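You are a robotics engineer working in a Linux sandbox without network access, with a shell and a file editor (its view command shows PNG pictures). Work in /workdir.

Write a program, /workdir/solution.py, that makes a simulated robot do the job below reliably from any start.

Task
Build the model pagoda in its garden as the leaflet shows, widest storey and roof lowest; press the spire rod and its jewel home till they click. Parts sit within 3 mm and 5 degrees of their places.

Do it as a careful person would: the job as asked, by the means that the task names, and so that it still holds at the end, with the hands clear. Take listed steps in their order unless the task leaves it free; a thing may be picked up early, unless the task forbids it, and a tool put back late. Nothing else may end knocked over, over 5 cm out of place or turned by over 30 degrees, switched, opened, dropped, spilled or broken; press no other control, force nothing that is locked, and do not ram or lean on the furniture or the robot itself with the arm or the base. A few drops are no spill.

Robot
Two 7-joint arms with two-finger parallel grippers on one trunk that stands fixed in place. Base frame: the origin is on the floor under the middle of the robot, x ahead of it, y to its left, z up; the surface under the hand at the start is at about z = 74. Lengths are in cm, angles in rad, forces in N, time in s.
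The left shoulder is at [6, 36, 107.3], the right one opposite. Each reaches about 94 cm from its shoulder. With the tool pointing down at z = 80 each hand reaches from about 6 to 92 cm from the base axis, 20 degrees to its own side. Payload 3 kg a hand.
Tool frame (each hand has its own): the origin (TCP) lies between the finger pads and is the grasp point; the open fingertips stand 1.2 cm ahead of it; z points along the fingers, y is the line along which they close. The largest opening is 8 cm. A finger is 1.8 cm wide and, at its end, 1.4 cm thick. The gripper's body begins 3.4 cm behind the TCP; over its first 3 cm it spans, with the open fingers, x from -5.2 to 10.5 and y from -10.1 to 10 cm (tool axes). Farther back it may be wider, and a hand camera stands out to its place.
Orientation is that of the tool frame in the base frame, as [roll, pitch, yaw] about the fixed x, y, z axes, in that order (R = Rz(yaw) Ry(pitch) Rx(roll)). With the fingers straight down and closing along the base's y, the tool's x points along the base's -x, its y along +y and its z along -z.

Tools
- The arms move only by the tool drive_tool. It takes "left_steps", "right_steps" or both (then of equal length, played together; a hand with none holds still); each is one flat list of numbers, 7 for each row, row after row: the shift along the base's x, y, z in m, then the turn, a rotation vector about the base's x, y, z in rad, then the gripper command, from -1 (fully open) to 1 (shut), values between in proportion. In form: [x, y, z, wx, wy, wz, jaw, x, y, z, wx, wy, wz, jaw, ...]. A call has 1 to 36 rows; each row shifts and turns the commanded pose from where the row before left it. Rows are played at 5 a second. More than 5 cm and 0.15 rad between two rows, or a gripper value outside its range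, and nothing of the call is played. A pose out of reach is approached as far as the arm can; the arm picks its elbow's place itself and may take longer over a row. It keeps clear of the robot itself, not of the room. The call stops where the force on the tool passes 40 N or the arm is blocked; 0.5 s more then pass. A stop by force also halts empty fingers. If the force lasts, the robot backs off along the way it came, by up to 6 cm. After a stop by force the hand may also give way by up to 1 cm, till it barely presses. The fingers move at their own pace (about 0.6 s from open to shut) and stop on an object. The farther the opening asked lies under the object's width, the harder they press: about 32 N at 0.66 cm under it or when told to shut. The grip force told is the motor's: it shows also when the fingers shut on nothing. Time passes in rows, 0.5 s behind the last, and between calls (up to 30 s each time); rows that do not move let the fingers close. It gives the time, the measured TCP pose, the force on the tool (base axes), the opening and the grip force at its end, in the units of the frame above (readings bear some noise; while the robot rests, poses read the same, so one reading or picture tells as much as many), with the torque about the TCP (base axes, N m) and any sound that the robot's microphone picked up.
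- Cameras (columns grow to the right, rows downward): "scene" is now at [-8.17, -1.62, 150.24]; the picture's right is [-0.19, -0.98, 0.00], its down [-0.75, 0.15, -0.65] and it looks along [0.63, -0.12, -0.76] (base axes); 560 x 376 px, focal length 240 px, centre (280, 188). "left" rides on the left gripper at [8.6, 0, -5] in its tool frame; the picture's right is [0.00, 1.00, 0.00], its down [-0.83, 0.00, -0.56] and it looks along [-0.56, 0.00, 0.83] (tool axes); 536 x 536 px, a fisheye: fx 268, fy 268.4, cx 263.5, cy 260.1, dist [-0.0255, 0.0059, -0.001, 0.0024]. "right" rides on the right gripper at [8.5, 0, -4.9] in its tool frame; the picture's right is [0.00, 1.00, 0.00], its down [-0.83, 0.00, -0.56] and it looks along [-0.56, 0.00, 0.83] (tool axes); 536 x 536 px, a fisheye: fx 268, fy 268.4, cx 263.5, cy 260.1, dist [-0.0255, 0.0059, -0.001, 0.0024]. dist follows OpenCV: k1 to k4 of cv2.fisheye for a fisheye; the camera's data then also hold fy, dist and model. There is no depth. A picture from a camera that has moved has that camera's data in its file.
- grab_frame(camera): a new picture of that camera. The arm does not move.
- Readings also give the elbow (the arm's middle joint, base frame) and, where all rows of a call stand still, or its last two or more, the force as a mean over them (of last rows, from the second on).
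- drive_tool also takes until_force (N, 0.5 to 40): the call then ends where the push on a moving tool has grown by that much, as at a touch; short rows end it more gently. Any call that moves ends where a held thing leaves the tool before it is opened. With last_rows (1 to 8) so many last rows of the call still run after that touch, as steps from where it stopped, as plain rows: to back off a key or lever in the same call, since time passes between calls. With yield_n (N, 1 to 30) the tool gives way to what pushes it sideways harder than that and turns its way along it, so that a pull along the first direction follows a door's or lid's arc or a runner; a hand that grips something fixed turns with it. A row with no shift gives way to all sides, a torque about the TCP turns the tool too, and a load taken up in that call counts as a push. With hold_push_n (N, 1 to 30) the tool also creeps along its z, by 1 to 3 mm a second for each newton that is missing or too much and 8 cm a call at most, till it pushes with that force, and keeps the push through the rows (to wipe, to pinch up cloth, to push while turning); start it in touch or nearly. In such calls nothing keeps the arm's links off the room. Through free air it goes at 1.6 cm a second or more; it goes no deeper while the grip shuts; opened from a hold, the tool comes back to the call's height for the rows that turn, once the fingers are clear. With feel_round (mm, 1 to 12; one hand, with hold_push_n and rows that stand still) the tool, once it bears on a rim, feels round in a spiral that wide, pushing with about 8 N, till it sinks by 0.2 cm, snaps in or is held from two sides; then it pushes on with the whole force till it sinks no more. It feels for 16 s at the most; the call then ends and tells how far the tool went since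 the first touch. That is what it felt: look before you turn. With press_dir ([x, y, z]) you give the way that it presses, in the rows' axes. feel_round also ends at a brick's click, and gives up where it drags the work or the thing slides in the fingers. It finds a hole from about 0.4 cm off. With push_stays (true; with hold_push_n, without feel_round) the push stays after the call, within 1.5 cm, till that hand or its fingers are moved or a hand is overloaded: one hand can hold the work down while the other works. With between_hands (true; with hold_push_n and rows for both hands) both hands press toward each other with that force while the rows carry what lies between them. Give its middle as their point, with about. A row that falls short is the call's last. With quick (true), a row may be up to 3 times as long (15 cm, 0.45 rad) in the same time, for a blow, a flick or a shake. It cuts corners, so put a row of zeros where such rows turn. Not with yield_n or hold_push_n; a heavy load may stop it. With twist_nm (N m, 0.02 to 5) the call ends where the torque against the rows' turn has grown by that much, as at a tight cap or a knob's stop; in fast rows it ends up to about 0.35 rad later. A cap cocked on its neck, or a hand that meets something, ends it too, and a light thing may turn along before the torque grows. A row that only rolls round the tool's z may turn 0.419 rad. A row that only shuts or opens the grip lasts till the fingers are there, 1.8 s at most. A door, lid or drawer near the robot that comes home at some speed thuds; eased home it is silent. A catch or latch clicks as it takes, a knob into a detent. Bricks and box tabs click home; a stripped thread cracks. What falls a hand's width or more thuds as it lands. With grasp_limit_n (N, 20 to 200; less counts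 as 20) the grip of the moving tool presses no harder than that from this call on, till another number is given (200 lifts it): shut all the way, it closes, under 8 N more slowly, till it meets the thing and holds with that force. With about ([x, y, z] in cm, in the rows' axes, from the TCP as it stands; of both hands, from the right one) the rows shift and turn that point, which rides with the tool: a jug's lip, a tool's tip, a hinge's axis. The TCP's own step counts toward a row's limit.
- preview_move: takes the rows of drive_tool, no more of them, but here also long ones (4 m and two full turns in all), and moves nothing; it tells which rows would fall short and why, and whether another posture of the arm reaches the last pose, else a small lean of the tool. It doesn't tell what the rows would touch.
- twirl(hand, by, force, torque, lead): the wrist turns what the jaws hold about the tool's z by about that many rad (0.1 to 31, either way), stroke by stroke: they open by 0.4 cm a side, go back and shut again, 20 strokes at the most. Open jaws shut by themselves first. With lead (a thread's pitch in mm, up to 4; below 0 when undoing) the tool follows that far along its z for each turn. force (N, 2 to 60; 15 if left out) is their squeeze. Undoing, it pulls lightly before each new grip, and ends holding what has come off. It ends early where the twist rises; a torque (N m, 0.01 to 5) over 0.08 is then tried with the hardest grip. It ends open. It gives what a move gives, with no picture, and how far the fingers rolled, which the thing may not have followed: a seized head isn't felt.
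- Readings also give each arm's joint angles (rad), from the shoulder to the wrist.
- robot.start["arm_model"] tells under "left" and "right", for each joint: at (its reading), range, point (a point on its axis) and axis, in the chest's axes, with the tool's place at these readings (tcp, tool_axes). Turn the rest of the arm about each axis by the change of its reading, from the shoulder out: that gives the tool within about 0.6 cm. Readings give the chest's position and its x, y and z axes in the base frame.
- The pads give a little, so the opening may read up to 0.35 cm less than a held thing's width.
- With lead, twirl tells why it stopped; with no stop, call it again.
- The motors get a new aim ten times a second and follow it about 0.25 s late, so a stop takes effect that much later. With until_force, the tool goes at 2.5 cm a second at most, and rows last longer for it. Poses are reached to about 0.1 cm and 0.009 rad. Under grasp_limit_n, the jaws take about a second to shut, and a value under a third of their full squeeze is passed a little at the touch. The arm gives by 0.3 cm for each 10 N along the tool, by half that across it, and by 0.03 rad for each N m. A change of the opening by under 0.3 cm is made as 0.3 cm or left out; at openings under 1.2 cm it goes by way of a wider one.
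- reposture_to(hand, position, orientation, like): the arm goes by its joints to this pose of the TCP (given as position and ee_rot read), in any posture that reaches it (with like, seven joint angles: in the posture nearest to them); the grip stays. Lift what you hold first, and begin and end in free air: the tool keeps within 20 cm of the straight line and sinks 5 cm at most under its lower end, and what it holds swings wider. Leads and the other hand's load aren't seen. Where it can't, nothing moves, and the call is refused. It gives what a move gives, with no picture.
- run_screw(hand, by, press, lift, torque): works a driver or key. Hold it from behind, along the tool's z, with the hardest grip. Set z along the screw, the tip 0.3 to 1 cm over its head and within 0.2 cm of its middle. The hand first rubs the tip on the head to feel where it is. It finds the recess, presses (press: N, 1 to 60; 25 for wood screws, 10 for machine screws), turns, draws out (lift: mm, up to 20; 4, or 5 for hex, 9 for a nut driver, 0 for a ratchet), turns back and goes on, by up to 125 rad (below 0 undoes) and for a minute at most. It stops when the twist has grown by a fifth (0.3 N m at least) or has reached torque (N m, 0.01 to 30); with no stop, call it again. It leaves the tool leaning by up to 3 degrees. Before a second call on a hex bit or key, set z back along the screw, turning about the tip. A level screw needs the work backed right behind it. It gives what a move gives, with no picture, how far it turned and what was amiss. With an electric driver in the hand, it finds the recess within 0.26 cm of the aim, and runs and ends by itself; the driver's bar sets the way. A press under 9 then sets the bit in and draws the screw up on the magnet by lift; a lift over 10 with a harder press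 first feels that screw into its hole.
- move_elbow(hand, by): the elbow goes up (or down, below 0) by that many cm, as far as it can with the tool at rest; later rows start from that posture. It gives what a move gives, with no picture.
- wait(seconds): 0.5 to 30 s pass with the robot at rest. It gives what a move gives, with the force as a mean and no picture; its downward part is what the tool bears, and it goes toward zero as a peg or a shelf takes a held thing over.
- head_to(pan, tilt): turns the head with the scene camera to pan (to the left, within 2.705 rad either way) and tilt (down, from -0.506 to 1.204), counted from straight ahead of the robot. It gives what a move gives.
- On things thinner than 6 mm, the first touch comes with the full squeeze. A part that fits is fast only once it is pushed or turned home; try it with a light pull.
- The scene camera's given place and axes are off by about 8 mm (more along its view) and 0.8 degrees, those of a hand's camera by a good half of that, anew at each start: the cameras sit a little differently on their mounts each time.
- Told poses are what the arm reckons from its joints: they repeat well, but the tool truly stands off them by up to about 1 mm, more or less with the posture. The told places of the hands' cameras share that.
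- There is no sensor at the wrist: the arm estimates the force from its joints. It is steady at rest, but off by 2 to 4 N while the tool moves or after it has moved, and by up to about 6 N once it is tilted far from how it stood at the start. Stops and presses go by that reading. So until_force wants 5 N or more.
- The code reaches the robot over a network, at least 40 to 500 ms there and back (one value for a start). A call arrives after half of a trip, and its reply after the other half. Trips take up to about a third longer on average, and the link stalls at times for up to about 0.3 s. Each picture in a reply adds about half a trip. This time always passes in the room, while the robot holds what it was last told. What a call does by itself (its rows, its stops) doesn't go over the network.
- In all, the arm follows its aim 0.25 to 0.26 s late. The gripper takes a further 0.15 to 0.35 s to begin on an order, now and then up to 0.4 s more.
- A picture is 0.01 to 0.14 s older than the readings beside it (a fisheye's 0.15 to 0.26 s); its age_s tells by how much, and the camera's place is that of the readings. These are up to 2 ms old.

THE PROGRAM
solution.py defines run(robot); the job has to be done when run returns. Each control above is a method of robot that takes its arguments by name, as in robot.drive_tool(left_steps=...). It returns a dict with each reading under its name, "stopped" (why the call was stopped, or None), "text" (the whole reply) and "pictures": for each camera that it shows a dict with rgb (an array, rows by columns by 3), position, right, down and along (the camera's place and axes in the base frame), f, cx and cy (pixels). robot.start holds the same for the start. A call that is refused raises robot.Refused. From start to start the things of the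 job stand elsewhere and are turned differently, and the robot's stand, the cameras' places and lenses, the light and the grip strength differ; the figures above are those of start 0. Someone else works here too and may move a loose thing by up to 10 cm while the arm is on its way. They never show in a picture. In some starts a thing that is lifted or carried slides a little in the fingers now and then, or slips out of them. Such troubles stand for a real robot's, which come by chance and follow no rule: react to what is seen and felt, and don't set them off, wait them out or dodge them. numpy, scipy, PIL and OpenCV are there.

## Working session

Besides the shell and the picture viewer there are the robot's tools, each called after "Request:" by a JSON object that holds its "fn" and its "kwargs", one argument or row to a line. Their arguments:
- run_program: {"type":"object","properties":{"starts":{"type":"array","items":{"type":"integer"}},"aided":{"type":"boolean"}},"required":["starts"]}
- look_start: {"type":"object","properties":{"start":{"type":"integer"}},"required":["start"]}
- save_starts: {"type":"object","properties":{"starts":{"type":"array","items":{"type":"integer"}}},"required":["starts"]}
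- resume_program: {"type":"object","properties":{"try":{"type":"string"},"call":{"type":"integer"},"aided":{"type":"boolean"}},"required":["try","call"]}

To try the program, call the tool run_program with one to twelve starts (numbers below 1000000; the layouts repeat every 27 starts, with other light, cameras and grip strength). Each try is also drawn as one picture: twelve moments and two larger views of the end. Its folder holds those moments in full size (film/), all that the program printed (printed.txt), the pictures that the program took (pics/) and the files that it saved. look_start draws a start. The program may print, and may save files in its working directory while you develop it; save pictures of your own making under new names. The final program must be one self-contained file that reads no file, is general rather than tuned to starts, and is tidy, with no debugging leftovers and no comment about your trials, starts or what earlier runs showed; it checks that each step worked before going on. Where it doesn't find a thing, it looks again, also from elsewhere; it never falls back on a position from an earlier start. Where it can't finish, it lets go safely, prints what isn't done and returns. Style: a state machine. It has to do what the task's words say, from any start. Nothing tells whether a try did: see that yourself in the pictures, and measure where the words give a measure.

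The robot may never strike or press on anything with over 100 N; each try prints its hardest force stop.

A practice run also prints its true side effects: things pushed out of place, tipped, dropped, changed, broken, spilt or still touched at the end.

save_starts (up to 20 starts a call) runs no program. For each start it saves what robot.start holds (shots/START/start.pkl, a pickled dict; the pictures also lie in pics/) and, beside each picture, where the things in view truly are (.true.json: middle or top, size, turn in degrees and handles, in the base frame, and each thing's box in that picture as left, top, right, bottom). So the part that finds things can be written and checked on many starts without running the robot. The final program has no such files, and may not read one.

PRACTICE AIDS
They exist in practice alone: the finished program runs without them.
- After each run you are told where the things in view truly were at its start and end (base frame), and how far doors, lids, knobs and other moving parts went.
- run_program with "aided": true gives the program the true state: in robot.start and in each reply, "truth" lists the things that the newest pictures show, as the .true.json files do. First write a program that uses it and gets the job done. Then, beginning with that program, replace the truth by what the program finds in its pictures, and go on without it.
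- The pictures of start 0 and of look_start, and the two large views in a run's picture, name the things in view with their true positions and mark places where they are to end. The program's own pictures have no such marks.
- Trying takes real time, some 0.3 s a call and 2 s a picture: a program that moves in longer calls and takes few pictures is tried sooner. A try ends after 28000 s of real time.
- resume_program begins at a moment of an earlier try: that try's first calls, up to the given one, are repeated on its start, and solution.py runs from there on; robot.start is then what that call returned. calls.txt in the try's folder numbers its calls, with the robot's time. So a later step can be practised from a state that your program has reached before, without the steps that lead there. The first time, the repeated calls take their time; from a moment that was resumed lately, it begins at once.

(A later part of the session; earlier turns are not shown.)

```bash
cd /workdir && cat src/6_plans.py src/7_fitting.py
```

```text
# ---------------------------------------------------------------- plans

SPARE_OPENING = 1.3
HOVER = 4.5
AWKWARD = 3.5
# In degrees; at -79 the camera just clears the table over a lying tree, and the wrist over a standing one.
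HOLD_TILTS = (*np.arange(-97.5, 98, 7.5), -79)
MEETING_PLACE = (40, 0, TABLE + 24)


@dataclass(eq=False)
class Slot:
    """A place in the model."""
    kind: Kind
    base: "Slot"             # the slot of the part that takes it
    seat: np.ndarray         # its pose on that part
    depth: float             # how far it slides home
    drop: float = 0.0        # how far above its seat it is let go
    snaps: bool = False
    body: Body = None
    tries: float = 0
    foreseen: bool = False

    @property
    def pose(self):
        return (self.base.body or self.base).pose @ self.seat

    @property
    def place(self):
        """Its pose were there no play in the joints below it."""
        return self.base.place @ self.seat if self.base else self.body.pose

    @property
    def target(self):
        return self.pose @ lifted(self.drop)


def leaflet_steps(garden):
    ground = Slot(GARDEN, None, np.eye(4), 0, body=garden)
    sockets = [(TREE, TREE_SEAT), (STAIR, STAIR_SEAT)] + [(LANTERN, seat) for seat in LANTERN_SEATS]
    slots = [Slot(kind, ground, frame(seat), LAWN + 0.02 - seat[2]) for kind, seat in sockets]
    below, seat, depth = ground, frame(PAGODA_SEAT), 1.04
    for storey, roof in zip(STOREYS, ROOFS):
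        slots.append(Slot(storey, below, seat, depth))
        slots.append(Slot(roof, slots[-1], lifted(STOREY_HEIGHT - PLUG_LENGTH), PLUG_LENGTH))
        below, seat, depth = slots[-1], lifted(ROOF_DECK), 1.12
    rod, bare = Slot(ROD, below, lifted(CAP_TOP - ROD_DEPTH), ROD_DEPTH, snaps=True), ROD_LENGTH - ROD_DEPTH
    return slots + [rod, Slot(DOME, rod, lifted(ROD_DEPTH), bare, drop=1.3),
                    Slot(RINGS, rod, lifted(ROD_DEPTH + DOME_HEIGHT), bare - DOME_HEIGHT),
                    Slot(JEWEL, rod, lifted(ROD_LENGTH - JEWEL_DEPTH), JEWEL_DEPTH, snaps=True)]


@lru_cache(maxsize=None)
def holds_on(kind):
    """Tool poses on a part, by side and style, with the width between the pads and a cost for each."""
    pad = np.array(list(product(np.linspace(-0.7, 0.7, 8), [-6], np.linspace(-0.9, 1.0, 16))))
    styles = [(tilt * DEGREE, shift * way) for tilt in HOLD_TILTS for shift in kind.shifts
              for way in ((np.sign(tilt),) if tilt else (1, -1) if shift else (1,))]
    own = Body(kind, np.eye(4)).spheres()
    tools, widths, costs = [], [], []
    for side, (tilt, shift) in product(range(kind.sides), styles):
        width, floor = (values[side % len(values)] for values in (kind.widths, kind.floors))
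        height = floor + 1.2 * abs(np.cos(tilt)) + 0.9 * abs(np.sin(tilt))
        tool = yawed(2 * np.pi * side / kind.sides) @ pointing((-shift, 0, height), 0, tilt)
        skew = width - 12 + sum(kind.shape.cast(placed(tool, pad * (1, way, 1)), np.tile(way * tool[:3, 1], (len(pad), 1)))[0].min()
                                for way in (1, -1))
        fits = width < OPEN - 1 and skew < kind.most_skew and abs(tilt) < kind.most_tilt
        fits = fits and box_gap(tool[None], PALM_BOXES + CAMERA_BOXES, own, -99)[0] > 0.1
        tools.append(tool)
        widths.append(width)
        costs.append(0.9 * abs(shift) / np.sqrt(width / 2) + 8 * max(skew - 0.2, 0) if fits else np.inf)
    return [np.reshape(values, (kind.sides, len(styles), *np.shape(values[0]))) for values in (tools, widths, costs)]


def crowding(arm, tool, joints, width, spheres, least=0.05):
    """A cost for how little room the hand has on its way down to a pose; inf if it has none."""
    way = np.array([lifted(height) @ tool for height in (0, 1.5, 4)])
    finger_gap = box_gap(way, finger_boxes(width) + finger_boxes(width + SPARE_OPENING), spheres).min()
    palm_gap = min(box_gap(way, PALM_BOXES + CAMERA_BOXES, spheres).min(), arm.link_gap(joints[None], spheres)[0] - 1)
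    if finger_gap < least or palm_gap < least + 0.25:
        return np.inf
    return 2 * max(0.6 - finger_gap, 0) + max(1.7 - palm_gap, 0)


class Reach:
    """For each hold, how awkward it is for an arm with the part at a pose; inf where it can't be done."""

    def __init__(self, arm, kind, pose, spheres, usable, picking):
        holds, self.widths, hold_costs = holds_on(kind)
        self.arm, self.kind, self.tools = arm, kind, pose @ holds
        self.spheres = spheres[length(spheres[:, :2] - pose[:2, 3]) < 45]
        tilts = np.arccos(np.clip(-self.tools[..., 2, 2], -1, 1)) / (30 * DEGREE)
        slants = abs(self.tools[..., 2, 1])
        usable = usable & np.isfinite(hold_costs) & (slants < (0.65 if picking else 0.15)) & (tilts < (1.9 if picking else 3.3))
        if picking:
            costs = hold_costs + tilts + 0.3 * tilts ** 2 + 6 * slants
        else:
            # The other hand's camera is to come near, and to see round parts from the side of a finger.
            costs = 0.3 * tilts + 1.5 * np.maximum(arm.sign * self.tools[..., 1, 2], 0)
            costs += 0.6 * (not kind.fold) * self.tools[..., 0, 1] ** 2
        self.costs = np.where(usable, costs, np.inf)
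        self.joints, self.checked = np.zeros((*usable.shape, 7)), ~usable
        if usable.any():
            self.joints[usable], strain = arm.solve(self.tools[usable])
            self.costs[usable] += np.maximum(strain, arm.solve(lifted(HOVER) @ self.tools[usable])[1])
        for tool in arm.shunned:
            near = length(self.tools[..., :3, 3] - tool[:3, 3]) < 2.5
            unlike = ((self.tools[..., :3, :3] - tool[:3, :3]) ** 2).sum((2, 3))
            self.costs += near * (0.7 + 2.5 * np.exp(-unlike / 0.6))

    def check(self, *hold):
        """Adds the crowding to a hold's cost, once; tells whether that was still to do."""
        if self.checked[hold]:
            return False
        self.costs[hold] += crowding(self.arm, self.tools[hold], self.joints[hold], self.widths[hold], self.spheres)
        self.checked[hold] = True
        return True


@dataclass
class Transfer:
    """One arm takes a body by a hold and puts it down at a pose: in a slot, or else on the table."""
    arm: Arm
    body: Body
    hold: np.ndarray
    width: float
    target: np.ndarray
    slot: Slot
    cost: float


def as_lump(body, pose, floor):
    """The body taken for a thing with this pose that may be pinched from any side, down to this height."""
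    shape = Shape()
    shape.solid(UNSEEN, placed(inverse(pose) @ body.pose, body.shape.corners))
    widths = 2 * abs(shape.corners[0] @ placed(yawed(QUARTER), circle(1, 0, 24)).T).max(0)
    return Kind("lump", shape.finish(), UNSEEN, 0, tuple(widths), (floor,), (0, 0.5), most_skew=0.6)


def meeting(giver, taker):
    """A pose in which one hand offers its load, and the hold by which the other takes it from the far side, crosswise."""
    kind, best = giver.load.kind, (np.inf, None, None)
    offers = np.array([frame(MEETING_PLACE, (giver.sign * QUARTER, 0, 0)) @ yawed((k + 0.5) * QUARTER) for k in range(4)])
    for side in range(kind.sides):
        hold = yawed(2 * np.pi * side / kind.sides) @ pointing((0, 0, kind.floors[0] + 1.2))
        facing = giver.grip @ hold
        if abs(facing[1, 1]) < 0.14 and facing[2, 2] < -0.96:
            strains = giver.solve(offers)[1] + taker.solve(offers @ facing)[1]
            if strains.min() < best[0]:
                best = strains.min(), offers[strains.argmin()], hold
    return best[1:]


class Planner:
    """Chooses arm and hold among these bodies, and where to set a part down when one hold won't do."""

    def __init__(self, arms, bodies):
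        self.arms, self.bodies = arms, bodies

    def spheres(self, without, arm=None):
        return np.vstack([body.spheres() for body in self.bodies if body is not without]
                         + [other.parked for other in self.arms if arm and other is not arm])

    def picks(self, body, pose, kind=None):
        return [Reach(arm, kind or body.kind, pose, self.spheres(body, arm), True, True) for arm in self.arms]

    def transfer(self, body, picks, target, slot=None):
        """The best way to bring a body to a target, or to a pose that looks the same; None if there is none."""
        kind, best = picks[0].kind, None
        holds, widths, _ = holds_on(kind)
        steps = range(0, kind.sides, kind.sides // (kind.fold or kind.sides)) if lean(target) < 0.2 else [0]
        turned_sides = np.add.outer(steps, range(kind.sides)) % kind.sides
        for pick in picks:
            usable = np.any([np.roll(np.isfinite(pick.costs), step, 0) for step in steps], 0)
            place = Reach(pick.arm, kind, target, self.spheres(body, pick.arm), usable, False)
            while (totals := pick.costs + place.costs[turned_sides]).min() < (best.cost if best else np.inf):
                step, side, style = np.unravel_index(totals.argmin(), totals.shape)
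                if not pick.check(side, style) and not place.check(turned_sides[step, side], style):
                    turned = target @ yawed(2 * np.pi * steps[step] / kind.sides)
                    best = Transfer(pick.arm, body, holds[side, style], widths[side, style], turned, slot, totals.min())
        return best

    def direct(self, body, pose, slot):
        return self.transfer(body, self.picks(body, pose), slot.target, slot)

    def free_spots(self, body, near):
        """Spots on the table with room for this body and a hand: handy ones near a point come first."""
        spheres = self.spheres(body)[::4]
        spots = np.array(list(product(np.arange(38, 72, 2.5), self.bodies[0].middle[1] + np.arange(-40, 41, 2.5))))
        room = np.array([length(spheres[:, :2] - spot).min() for spot in spots]) - body.shape.radius
        costs = length(spots - near[:2]) / 15 + abs(spots[:, 0] - 50) / 10 + np.maximum(8 - room, 0)
        chosen = []
        for spot in spots[room > 2][np.argsort(costs[room > 2])]:
            if len(chosen) < 3 and all(length(spot - other) > 12 for other in [*chosen, body.middle[:2]]):
                chosen.append(spot)
        return chosen

    def moves(self, body):
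        """Transfers to free spots: those that leave the body upright first, then those that leave it lying."""
        kind, picks = body.kind, self.picks(body, body.pose)
        tips = [UPRIGHT] * (kind is not ROD) + [tip for tip in kind.tips if tip is kind.tip_of(body.pose)]
        for tip, spot in product(tips, self.free_spots(body, body.middle)):
            yaws = {0: (0,), 1: range(0, 360, 90), 4: (0, 45)}[kind.fold] if tip is UPRIGHT else range(0, 360, 45)
            transfers = [self.transfer(body, picks, kind.rest(tip, *spot, yaw * DEGREE)) for yaw in yaws]
            yield from sorted(filter(None, transfers), key=lambda transfer: transfer.cost)

    def pinch(self, body, pose, lumps, targets):
        """The first transfer to one of the targets that takes the body as a lump at this pose, not by its usual holds."""
        offset = inverse(body.pose) @ pose
        for lump in lumps:
            picks = self.picks(body, pose, lump)
            for transfer in filter(None, (self.transfer(body, picks, target @ offset) for target in targets)):
                return replace(transfer, hold=offset @ transfer.hold, target=transfer.target @ inverse(offset))
        return None

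    def pinch_out(self, body):
        """A transfer that moves the body to a free spot as it lies, pinched from whichever side has room."""
        levels = placed(body.pose, body.shape.corners)[:, 2]
        foot = frame((*body.middle[:2], levels.min())) @ yawed(np.arctan2(-body.pose[0, 1], body.pose[1, 1]))
        targets = [frame((*spot, TABLE) - foot[:3, 3]) @ body.pose for spot in self.free_spots(body, body.middle)]
        if body.kind in ROOFS and body.upturned:
            return self.pinch(body, body.pose @ lifted(PLUG_LENGTH) @ pitched(np.pi), [PLUGS[body.kind]], targets)
        return self.pinch(body, foot, [as_lump(body, foot, floor) for floor in (0.15, np.ptp(levels) - 1)], targets)

    def righting(self, body):
        """A transfer that rolls a tumbled body over, so that it comes to rest one face nearer to upright."""
        kind, tip = body.kind, body.kind.tip_of(body.pose)
        if tip not in kind.tumbles or body.upturned:
            return None
        tip, spots = np.array(tip), [body.middle[:2], *self.free_spots(body, body.middle)]
        goal = max((rest for rest in np.array([UPRIGHT, *kind.tumbles]) if 0 <= rest @ tip < tip @ tip - 0.1
                    and abs(np.cross([*rest, 0], [*tip, 0])[2]) < 0.1), key=length)
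        axis = body.pose[:3, :2] @ unit(tip)
        halfway = frame(body.middle, axis * length(tip - goal) / 2) @ yawed(np.arctan2(-axis[0], axis[1]))
        yaws = np.arctan2(axis[1], axis[0]) - np.arctan2(tip[1], tip[0]) + np.arange(8) * QUARTER / 2
        targets = [kind.rest(goal + short * unit(tip), *spot, yaw)
                   for short, spot, yaw in product((0, 0.15, 0.3), spots, yaws)]
        return self.pinch(body, halfway, [as_lump(body, halfway, floor) for floor in (-0.25, 0.1)], targets)

    def fetch(self, body, slot, later, limit=np.inf):
        """A transfer to a spot from which the body can later go into its slot at a cost under the limit."""
        ways = [(first.cost + second.cost, first) for first in islice(self.moves(body), 8)
                if (second := later.direct(body, first.target, slot)) and second.cost < limit]
        return min(ways, key=lambda way: way[0])[1] if ways else None

    def turning(self, body):
        """A transfer that turns a lying body round, so that the next one can stand it up."""
        for first in islice(self.moves(body), 16 * (body.kind is not ROD)):
            standing = body.kind.rest(UPRIGHT, *first.target[:2, 3], 0)
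            if lean(first.target) > 1 and self.transfer(body, self.picks(body, first.target), standing):
                return first
        return None

    def neighbours(self, body):
        """The loose parts about a body that can be set aside, the nearest first."""
        skin = body.spheres()[::5, None, :3]
        gaps = {other: length(other.spheres()[::3, :3] - skin).min() for other in self.bodies
                if other.kind in PARTS and other.kind is not ROD and not other.built and other is not body}
        return sorted((other for other in gaps if gaps[other] < 9), key=gaps.get)

    def making_room(self, body):
        """A transfer that clears a neighbour out of the way of a body."""
        for other in self.neighbours(body):
            for transfer in self.moves(other):
                if length(transfer.target[:2, 3] - body.middle[:2]) > 14:
                    return transfer
        return None

    def choice(self, slot):
        """The loose part that best fills a slot, and its direct transfer if it has one."""
        bodies = sorted((body for body in self.bodies if body.kind is slot.kind and not body.built),
                        key=lambda body: -body.quality)[:slot.kind.count]
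        return min(((body, self.direct(body, body.pose, slot)) for body in bodies),
                   key=lambda pair: pair[1].cost if pair[1] else np.inf, default=(None, None))

    def detour(self, body, slot, later):
        """A transfer that helps on a body that can't go straight into its slot, or None."""
        if transfer := self.fetch(body, slot, later) or self.righting(body) or self.turning(body):
            return transfer
        neighbours = self.neighbours(body)
        cleared = Planner(self.arms, [other for other in self.bodies if other not in neighbours])
        if any(cleared.moves(body)):
            return self.making_room(body) or self.pinch_out(body)
        return self.pinch_out(body) or self.making_room(body)

    def plan(self, slot):
        """The next transfer towards filling this slot, or None."""
        body, transfer = self.choice(slot)
        return transfer or body and self.detour(body, slot, self)

    def foresee(self, slots):
        """A transfer that fetches a part now which the growing model would cut off; None if there is none."""
        later = Planner(self.arms, list(self.bodies))
        for slot in slots:
            body, transfer = later.choice(slot)
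            if body and not slot.foreseen:
                early = (self.detour(body, slot, later) if not transfer
                         else transfer.cost > AWKWARD and self.fetch(body, slot, later, transfer.cost - 1.5))
                if early:
                    return early
            slot.foreseen = True
            later.bodies = [other for other in later.bodies if other is not body] + [Body(slot.kind, slot.pose, built=True)]
        return None
# ---------------------------------------------------------------- bringing a part to its slot

def lookouts(observer, builder, slot, bodies, spheres):
    """Poses from which the observer sees how the builder's load meets its slot, the best first."""
    mouth = placed(slot.pose, (0, 0, slot.depth))
    skin = builder.load.shape.skin
    foot = skin[skin[:, 2] < 0.7]
    foot = placed(builder.load.pose, foot[::1 + len(foot) // 16])
    points = np.vstack([foot, foot - (0, 0, builder.load.pose[2, 3] - mouth[2] - 0.1)])
    screens = [builder.blind(False)] + [body for body in bodies if body not in (builder.load, slot.base.body)]
    sight = unit(placed(builder.pose, CAMERA) - mouth)
    best_rise = 12 if slot.kind in ROOFS else 22
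    choices = list(product(range(0, 360, 15), (0, 12, 22, 34), (20, 22, 24, 26, 29, 33, 38), (0, 16, 32)))
    tools = np.array([vantage(mouth, yaw * DEGREE, rise * DEGREE, distance, (56 - rise - upright) * DEGREE)
                      for yaw, rise, distance, upright in choices])
    joints, costs = observer.solve(tools)
    eyes = tools[:, :3, :3] @ CAMERA + tools[:, :3, 3]
    costs += [abs(rise - best_rise) / 15 + distance / 6 + upright / 60 for _, rise, distance, upright in choices]
    costs += 3 * (unit(eyes - mouth) @ sight) ** 2
    if not slot.kind.fold:
        costs -= 2 * abs(unit((eyes - mouth)[:, :2]) @ builder.pose[:2, 1])
    weighed = np.zeros(len(tools), bool)
    while np.isfinite(costs.min()):
        i = costs.argmin()
        if weighed[i]:
            costs[i] = np.inf
            yield tools[i]
            continue
        weighed[i] = True
        gap = min(box_gap(tools[i:i + 1], hand_boxes(OPEN), spheres)[0], observer.link_gap(joints[i:i + 1], spheres)[0] - 1)
        costs[i] += 5 * blocked(eyes[i], points, screens).mean() + max(2 - gap, 0) if gap > 1.5 else np.inf


def in_hand(arm):
    """How a load may sit differently from what is thought."""
    return lambda body: Freedom([body], arm.pose, (0.2, 0.08, 0.2, 0.01, 0.025, 0.01))


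def measure_load(arm, views, others):
    """Finds where the load sits in the hand, allowing for a slip; tells whether it is there."""
    body, tool = arm.load, arm.pose
    others = [other for other in others if other is not body]
    near = search(body.kind, [body.pose], grid(tool[:3, ::2].T, 0.3, 0.05), views, others)
    match = best_fit([Body(body.kind, body.pose), *near], views, others, in_hand(arm))
    poses = [turned_about(tool[:3, 3], tool[:3, 1] * turn * DEGREE) @ match.pose for turn in range(-36, 37, 4)]
    slipped = search(body.kind, poses, grid(tool[:3, ::2].T, 1.2, 0.08), views, others)[:4]
    slipped = best_fit(slipped, views, others, in_hand(arm))
    if slipped.quality > match.quality + 0.14:
        match = slipped
    body.pose, body.quality = match.pose, match.quality
    if body.kind is TREE:
        measure_spin(arm, views)
    arm.grip = inverse(tool) @ body.pose
    return body.quality > 0.35


def measure_spin(arm, views):
    """Finds how the square peg of the held tree is turned, unless an earlier look showed it as clearly."""
    tree, pegs = arm.load, []
    for spin in np.arange(-45, 45, 7.5) * DEGREE:
        peg = Body(TREE_PEG, tree.pose @ yawed(spin))
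        fit([Freedom([peg], peg.pose, (0.03, 0.03, 0.03, 1e-4, 1e-4, 0.1))], views, [tree], (3, 2, 1.5))
        pegs.append((evidence([peg], views, [tree])[0], yaw_of(inverse(tree.pose) @ peg.pose)))
    support, spin = max(pegs)
    if support > arm.spin_support:
        tree.pose, arm.spin_support = tree.pose @ yawed(spin), support + 0.1


def measure_joint(arm, scene, views):
    """Fits the load and the model together."""
    fit([in_hand(arm)(arm.load), *scene.play(), scene.model()], views, scene.bodies, (4, 3, 2, 1.5, 1.5))
    arm.grip = inverse(arm.pose) @ arm.load.pose


def loosely(body):
    return Freedom([body], body.pose, (0.1, 0.1, 0.2, 0.02, 0.02, 0.02))


def measure_seating(body, slot, scene, views):
    """Finds a part that was let go at its slot; gives its pose relative to its seat."""
    others = [other for other in scene.bodies if other is not body]
    scene.register(views)
    matches = [Body(body.kind, alike(body.kind, slot.pose, body.pose)), Body(body.kind, body.pose)]
    match = best_fit(matches, views, others, loosely)
    body.pose = match.pose
    fit([loosely(body), *scene.play(), scene.model()], views, others, (4, 3, 2, 1.5))
    body.quality = agreement(body, views, others)
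    return inverse(alike(body.kind, slot.pose, body.pose)) @ body.pose


def knocked_out(slot, views, bodies):
    """The best guess at where a slot's part is, if the views show that it has left its seat; else None."""
    others = [other for other in bodies if other is not slot.body]
    near = views_of(slot.body.middle, views, others, 2)
    seated = best_fit([Body(slot.kind, slot.body.pose)], near, others, loosely)
    if len(near) < 2 or seated.quality > CONVINCING and lean(seated.pose) < 4 * DEGREE:
        return None
    stray = spot_stray(slot.kind, slot.body.middle, near, others)
    leaning = 5 * DEGREE < lean(stray.pose) < 45 * DEGREE and stray.quality > seated.quality - 0.02
    return stray if leaning or seated.quality < 0.2 else None
```

```bash
cd /workdir && cat src/1_geometry.py src/4_arms.py
```

```text
"""Builds the model pagoda in its garden with two arms and their hand cameras.

Lengths are in cm, angles in rad. A pose is a 4x4 matrix in the base frame.
"""
from contextlib import suppress
from dataclasses import dataclass, replace
from functools import cached_property, lru_cache
from itertools import islice, product

import cv2
import numpy as np
from scipy.spatial import ConvexHull
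from scipy.spatial.transform import Rotation

TABLE = 74.0
WORK_AREA = ((20.0, -82.0), (99.0, 52.0))
DEGREE = np.pi / 180
QUARTER = np.pi / 2


# ---------------------------------------------------------------- geometry

def frame(shift=(0, 0, 0), turn=(0, 0, 0)):
    """The pose with this origin and this rotation vector."""
    pose = np.eye(4)
    pose[:3, :3] = cv2.Rodrigues(np.array(turn, float))[0]
    pose[:3, 3] = shift
    return pose


def yawed(angle):
    return frame(turn=(0, 0, angle))


def pitched(angle):
    return frame(turn=(0, angle, 0))


def lifted(height):
    return frame((0, 0, height))


def inverse(pose):
    return np.linalg.inv(pose)


def placed(pose, points):
    return np.asarray(points, float) @ pose[:3, :3].T + pose[:3, 3]


def length(vectors):
    return np.sqrt(np.einsum("...i,...i", vectors, vectors))


def unit(vectors):
    return vectors / np.maximum(length(vectors), 1e-9)[..., None]


def turn_between(start, end):
    """The rotation vector, in base axes, that turns one pose into the other."""
    return Rotation.from_matrix(end[:3, :3] @ start[:3, :3].T).as_rotvec()


def turn_onto(start, end):
    """The rotation vector that lays one unit vector onto another."""
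    axis = np.cross(start, end)
    return unit(axis) * np.arctan2(length(axis), np.dot(start, end))


def turned_about(point, turn):
    return frame(point, turn) @ frame(-np.asarray(point))


def wrapped(angle, period=2 * np.pi):
    return (angle + period / 2) % period - period / 2


def lean(pose):
    """How far the pose's z is from straight up."""
    return np.arccos(np.clip(pose[2, 2], -1, 1))


def levelled(pose):
    return turned_about(pose[:3, 3], turn_onto(pose[:3, 2], np.eye(3)[2])) @ pose


def yaw_of(pose):
    return np.arctan2(pose[1, 0] - pose[0, 1], pose[0, 0] + pose[1, 1])


def pointing(position, yaw=0.0, tilt=0.0):
    """A tool pose: fingers down, then tilted away from the camera's side, then turned."""
    return frame(position, (0, 0, yaw)) @ pitched(np.pi - tilt)


def swing_and_yaw(tool):
    swing = turn_onto(np.array([0, 0, -1.0]), tool[:3, 2])
    level = frame(turn=-swing) @ tool
    return swing, np.arctan2(-level[0, 1], level[1, 1])


def shares(distance, angle, stride):
    """Progress after each row of a move, gentler at both ends."""
    count = int(np.ceil(max(distance / stride, angle / 0.12))) + 1
    steps = np.ones(count)
    steps[[0, -1]] = 0.5
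    return np.cumsum(steps) / steps.sum()


def straight(start, end, stride):
    """Poses along the direct way between two poses."""
    shift, turn = end[:3, 3] - start[:3, 3], turn_between(start, end)
    return [frame(start[:3, 3] + s * shift, s * turn) @ frame(-start[:3, 3]) @ start
            for s in shares(length(shift), length(turn), stride)]


def sweep(start, end, spin, stride):
    """Poses between two tool poses, turning the way round that is nearest to spin."""
    (swing, yaw), (end_swing, end_yaw) = swing_and_yaw(start), swing_and_yaw(end)
    spin += wrapped(end_yaw - yaw - spin)
    shift, tip = end[:3, 3] - start[:3, 3], end_swing - swing
    return [frame(start[:3, 3] + s * shift, swing + s * tip) @ pointing((0, 0, 0), yaw + s * spin)
            for s in shares(length(shift), abs(spin) + length(tip), stride)]


def box_corners(low, high):
    return np.array(list(product(*zip(low, high))), float)


# ---------------------------------------------------------------- arms

OPEN = 8.0
CAMERA = np.array([8.6, 0.0, -5.5])
PALM_BOXES = [((-2.5, -10.1, -6.5), (2.5, 10.1, -3.4)), ((-3.3, -10.1, -11.0), (3.3, 10.1, -6.5)),
              ((-5.2, -1.8, -8.5), (-2.5, 1.8, -4.4))]
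CAMERA_BOXES = [((7.0, -1.8, -9.0), (10.7, 1.8, -4.4)), ((2.5, -1.6, -12.0), (9.0, 1.6, -6.5))]
LINK_RADIUS = 6.5
ARM_MARGIN = 2.2


def finger_boxes(opening):
    inner = opening / 2
    boxes = [((-0.9, inner, -1.1), (0.9, inner + 1.4, 1.2)),
             ((-1.0, inner + 0.3, -3.4), (1.0, inner + 2.7, -1.1))]
    return boxes + [((a[0], -b[1], a[2]), (b[0], -a[1], b[2])) for a, b in boxes]


def hand_boxes(opening):
    return finger_boxes(opening) + PALM_BOXES + CAMERA_BOXES


@lru_cache(maxsize=32)
def hand_kind(opening, with_camera):
    """A hand as a thing that hides others from a camera."""
    shape = Shape()
    boxes = finger_boxes(opening) + PALM_BOXES + [((-6, -6, -27), (6, 6, -11))] + CAMERA_BOXES * with_camera
    for box in boxes:
        shape.solid(UNSEEN, box_corners(*box))
    return Kind("hand", shape.finish(), UNSEEN, 1)


def box_gap(tools, boxes, spheres, ground=TABLE):
    """For each tool pose, the room between its boxes and the table or the nearest sphere."""
    corners = np.vstack([box_corners(*box) for box in boxes])
    gaps = (tools[:, 2, :3] @ corners.T).min(1) + tools[:, 2, 3] - ground
    low, high = np.array(boxes, np.float32).transpose(1, 0, 2)
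    for i, tool in enumerate(tools):
        local = (spheres[:, :3] - tool[:3, 3]) @ tool[:3, :3]
        outside = np.maximum(low.min(0) - local, local - high.max(0)).max(1)
        near = outside < spheres[:, 3] + 3
        if near.any():
            local = local[near, None].astype(np.float32)
            beyond = np.maximum(low - local, local - high)
            room = (length(np.maximum(beyond, 0)) + np.minimum(beyond.max(2), 0)).min(1)
            gaps[i] = min(gaps[i], (room - spheres[near, 3]).min())
    return gaps


class Arm:
    """One arm: its kinematics, its latest readings and what it holds."""

    def __init__(self, side, start):
        model = start["arm_model"][side]
        chest = frame(start["chest position"])
        chest[:3, :3] = np.transpose(start["chest axes"])
        self.side = side
        self.sign = 1 if side == "left" else -1
        self.zero = np.array(model["at"])
        self.limits = np.array(model["range"]).T
        self.points = placed(chest, model["point"])
        self.axes = unit(np.array(model["axis"]) @ chest[:3, :3].T)
        self.tool = chest @ frame(model["tcp"], Rotation.from_matrix(np.transpose(model["tool_axes"])).as_rotvec())
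        self.park = pointing((33, 56 * self.sign, TABLE + 28), 0.5 * self.sign)
        self.lens = Lens(start["pictures"][side])
        self.mount = np.eye(4)
        self.asked = OPEN
        self.load = None
        self.grip = None
        self.width = self.spin_support = 0
        self.shunned = []
        self.read(start)
        self.aim = self.pose
        self.park_joints = self.solve(self.park[None])[0][0]
        self.parked = self.spheres_at(self.park, self.park_joints)

    def read(self, reply):
        turn = Rotation.from_euler("xyz", reply[self.side + "_ee_rot"]).as_rotvec()
        self.pose = frame(reply[self.side + "_position"], turn)
        self.joints = np.array(reply[self.side + "_joint angles"])
        self.opening = reply[self.side + "_opening"]
        self.squeeze = reply[self.side + "_finger_force"]
        if self.load:
            self.load.pose = self.pose @ self.grip

    def take(self, body, hold):
        body.held, self.load = True, body
        self.grip, self.width, self.spin_support = inverse(hold), self.opening, 0

    @property
    def holding(self):
        return self.opening > 0.6 * self.width and self.squeeze > 8

    @property
    def twist(self):
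        """How far the upper arm has turned from the posture in which the elbow is on top."""
        return abs(self.joints[2])

    def forward(self, joints):
        """Tool poses, joint axes and joint points for rows of joint angles."""
        moved = np.tile(np.eye(4), (len(joints), 1, 1))
        axes, points = [], []
        for axis, point, angle in zip(self.axes, self.points, (joints - self.zero).T):
            axes.append(moved[:, :3, :3] @ axis)
            points.append(moved[:, :3, :3] @ point + moved[:, :3, 3])
            cross, angle = np.cross(np.eye(3), axis), angle[:, None, None]
            turn = np.eye(3) + np.sin(angle) * cross + (1 - np.cos(angle)) * (cross @ cross)
            moved[:, :3, :3] = moved[:, :3, :3] @ turn
            moved[:, :3, 3] = points[-1] - moved[:, :3, :3] @ point
        return moved @ self.tool, np.stack(axes, 1), np.stack(points, 1)

    def solve(self, tools):
        """Joint angles for tool poses, and how much each strains the arm: inf if out of reach."""
        offset = tools[:, :2, 3] - 15 * tools[:, :2, 2] - self.points[0, :2]
        bearing = np.arctan2(offset[:, 1], offset[:, 0])
        joints = np.tile([0, 0.4, 0, 1.8, 0, 1.0, 0], (len(tools), 1))
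        joints[:, 0] = bearing
        joints[:, 6] = bearing - np.arctan2(-tools[:, 0, 1], tools[:, 1, 1])
        for step in range(22):
            poses, axes, points = self.forward(joints)
            twist = np.cross(poses[:, :3, :3], tools[:, :3, :3], axis=1).sum(2) / 2
            error = np.c_[(tools[:, :3, 3] - poses[:, :3, 3]) / 30, twist]
            slope = np.concatenate([np.cross(axes, poses[:, None, :3, 3] - points) / 30, axes], 2)
            settle = -joints * [0, 0, 0.4, 0, 0.1, 0, 0] * (step < 14)
            wanted = error - np.einsum("nij,ni->nj", slope, settle)
            damping = (0.05 if step < 14 else 0.001) * np.eye(6)
            pull = np.linalg.solve(slope.transpose(0, 2, 1) @ slope + damping, wanted[..., None])
            change = (slope @ pull)[..., 0] + settle
            joints += change / np.maximum(1, abs(change).max(1) / 0.5)[:, None]
            joints[:, :6] = joints[:, :6].clip(*self.limits[:, :6])
        middle = self.limits[:, 6].mean()
        joints[:, 6] = middle + wrapped(joints[:, 6] - middle)
        low, high = np.array([[-2.5, -1.0, -1.0, 0.55, -2.2, -0.4, self.limits[0, 6] + 0.1],
                              [2.5, 1.9, 1.0, 2.92, 2.2, 2.6, self.limits[1, 6] - 0.1]])
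        spare = np.minimum(joints - low, high - joints)
        reached = (length(error) < 0.004) & (spare.min(1) > 0)
        return joints, np.where(reached, (np.maximum(0.4 - spare, 0) ** 2).sum(1) * 6, np.inf)

    def spin_to(self, joints):
        """How far the tool turns about itself on the joints' direct way to these angles."""
        poses = self.forward(np.linspace(self.joints, joints, 12))[0]
        yaws = np.unwrap([swing_and_yaw(pose)[1] for pose in poses])
        return yaws[-1] - yaws[0]

    def links(self, joints):
        """Middles of the spheres that cover wrist and forearm."""
        poses, _, points = self.forward(joints)
        wrist = [poses[:, :3, 3] - back * poses[:, :3, 2] for back in (15, 21)]
        forearm = [points[:, 5] + s * (points[:, 3] - points[:, 5]) for s in (0, 0.2, 0.4, 0.6, 0.8)]
        return np.stack(wrist + forearm, 1)

    def link_gap(self, joints, spheres):
        links = self.links(joints)
        gaps = links[..., 2].min(1) - TABLE
        tall = spheres[spheres[:, 2] + spheres[:, 3] > links[..., 2].min() - LINK_RADIUS - 3][::3]
        if len(tall):
            gaps = np.minimum(gaps, [(length(row[:, None] - tall[:, :3]) - tall[:, 3]).min() for row in links])
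        return gaps - LINK_RADIUS

    def blind(self, own):
        """The hand as it hides things from its own camera or from the other one."""
        return Body(hand_kind(round(self.opening, 1), not own), self.pose)

    def spheres(self):
        return self.spheres_at(self.pose, self.joints)

    def spheres_at(self, tool, joints):
        """This arm as an obstacle for the other one."""
        grids = [np.array(list(product(*[np.linspace(a, b, int((b - a) / 1.7) + 2) for a, b in zip(*box)])))
                 for box in hand_boxes(self.opening)]
        hand = placed(tool, np.vstack(grids))
        links = np.repeat(self.links(joints[None])[0], 3, axis=0)
        return np.vstack([np.c_[hand, np.full(len(hand), ARM_MARGIN)],
                          np.c_[links, np.full(len(links), LINK_RADIUS + ARM_MARGIN)]])


def rows_for(start, poses, opening):
    rows = []
    for last, pose in zip([start] + poses, poses):
        rows += [*(pose[:3, 3] - last[:3, 3]) / 100, *turn_between(last, pose), 1 - opening / 4]
    return [float(number) for number in rows]


class Rig:
    """Moves the arms and takes their pictures."""

    def __init__(self, robot):
        self.robot = robot
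        self.arms = [Arm(side, robot.start) for side in ("right", "left")]
        self.clicked = False

    def other(self, arm):
        return self.arms[arm is self.arms[0]]

    def read(self, reply):
        """Takes in a reply's readings; tells whether its move went through."""
        for arm in self.arms:
            arm.read(reply)
        self.clicked |= any(word in str(reply.get("heard")) for word in ("snap", "click"))
        return not reply["stopped"] and not any("out of reach" in key for key in reply)

    def drive(self, arm, poses, **guard):
        """Leads the tool through these poses; tells whether it got to the last."""
        rows, goal = rows_for(arm.aim, poses + poses[-1:], arm.asked), poses[-1]
        calls = (self.robot.drive_tool(**{arm.side + "_steps": rows[first:first + 36 * 7]}, **guard)
                 for first in range(0, len(rows), 36 * 7))
        try:
            arrived = all(map(self.read, calls))
        except self.robot.Refused:
            arrived = False
        miss = arm.pose[:3, 3] - goal[:3, 3]
        arm.aim = arm.pose
        if arrived and length(miss) < 1.5:
            # The commanded pose lasts from call to call, so only a share of a small miss is made up for.
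            arm.aim = frame(goal[:3, 3] + 0.35 * miss, 0.35 * turn_between(goal, arm.pose)) @ frame(-goal[:3, 3]) @ goal
        return arrived and length(miss) < 1.5

    def creep(self, arm, goal, stride=0.45, force=8):
        """A slow straight move that ends at a touch."""
        return self.drive(arm, straight(arm.aim, goal, stride), until_force=force)

    def steer(self, arm, goal):
        """Moves to a pose near by as exactly as the arm can."""
        for nudge in range(3 * self.creep(arm, goal, 0.4)):
            if length(arm.pose[:2, 3] - goal[:2, 3]) > 0.02 or length(turn_between(arm.pose, goal)) > 0.004:
                self.drive(arm, [goal])

    def set_jaws(self, arm, opening, **limit):
        arm.asked = min(opening, OPEN)
        self.drive(arm, [arm.aim] * 3, **limit)

    def untwist(self, arm):
        """Gives a parked arm its usual posture back."""
        angles = Rotation.from_matrix(arm.park[:3, :3]).as_euler("xyz")
        with suppress(self.robot.Refused):
            self.read(self.robot.reposture_to(hand=arm.side, position=arm.park[:3, 3].tolist(),
                                              orientation=angles.tolist(), like=arm.park_joints.tolist()))
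        arm.aim = arm.pose

    def look(self, arm):
        picture = self.robot.grab_frame(camera=arm.side)["pictures"][arm.side]
        return View(picture, arm, [each.blind(each is arm) for each in self.arms])

    def route(self, arm, goal, spheres):
        """The lowest clear way to a pose, as legs up, across and down; None if there is none."""
        joints, strain = arm.solve(goal[None])
        if np.isinf(strain[0]):
            return None
        spin = arm.spin_to(joints[0])
        boxes = hand_boxes(arm.opening) + finger_boxes(max(arm.asked, arm.opening))
        leeway = box_gap(arm.pose[None], boxes, spheres)[0]
        loaded, lowest, stride = boxes, TABLE + 11.5, 4.5
        if arm.load:
            corners = placed(arm.grip, arm.load.shape.corners)
            loaded = boxes + [(corners.min(0), corners.max(0))]
            lowest, stride = TABLE + 5 + length(arm.grip[:3, 3]), 3.5
        for height in np.arange(lowest, TABLE + 42, 2.0):
            start, end = [lifted(max(height - pose[2, 3], 0)) @ pose for pose in (arm.pose, goal)]
            legs = [straight(arm.pose, start, 3), sweep(start, end, spin, stride), straight(end, goal, 3)]
            across = np.array([start] + sweep(start, end, spin, 1.5))
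            if box_gap(across, loaded, spheres).min() < 1.5:
                continue
            for leg, least in (legs[0], min(0.3, leeway - 0.3)), (legs[2], 0.3):
                if box_gap(np.array(leg), boxes, spheres).min() < least:
                    return None
            if arm.link_gap(arm.solve(across[::2])[0], spheres).min() > 1:
                return [leg for leg in legs if len(leg) > 1]
        return None

    def allowed(self, arm, legs):
        """Asks the robot whether it can follow these legs."""
        poses = [pose for leg in legs for pose in leg[::-1][::4][::-1]]
        try:
            reply = poses and self.robot.preview_move(**{arm.side + "_steps": rows_for(arm.pose, poses, arm.asked)})
        except self.robot.Refused:
            return False
        return not any("fall short" in key for key in reply)

    def travel(self, arm, goal, spheres):
        """Goes to a pose through free air; tells whether it got there."""
        legs = self.route(arm, goal, np.vstack([spheres, self.other(arm).spheres()]))
        if legs is None or not self.allowed(arm, legs):
            return False
        poses = [pose for leg in legs for pose in leg + leg[-1:]]
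        return not poses or self.drive(arm, poses)


def vantage(target, yaw, rise, distance, tilt):
    """The tool pose whose camera looks at a point along this yaw, from this far and this steeply."""
    tool = pointing((0, 0, 0), yaw, tilt)
    eye = target + distance * np.array([-np.cos(rise) * np.cos(yaw), -np.cos(rise) * np.sin(yaw), np.sin(rise)])
    return frame(eye - tool[:3, :3] @ CAMERA) @ tool
```

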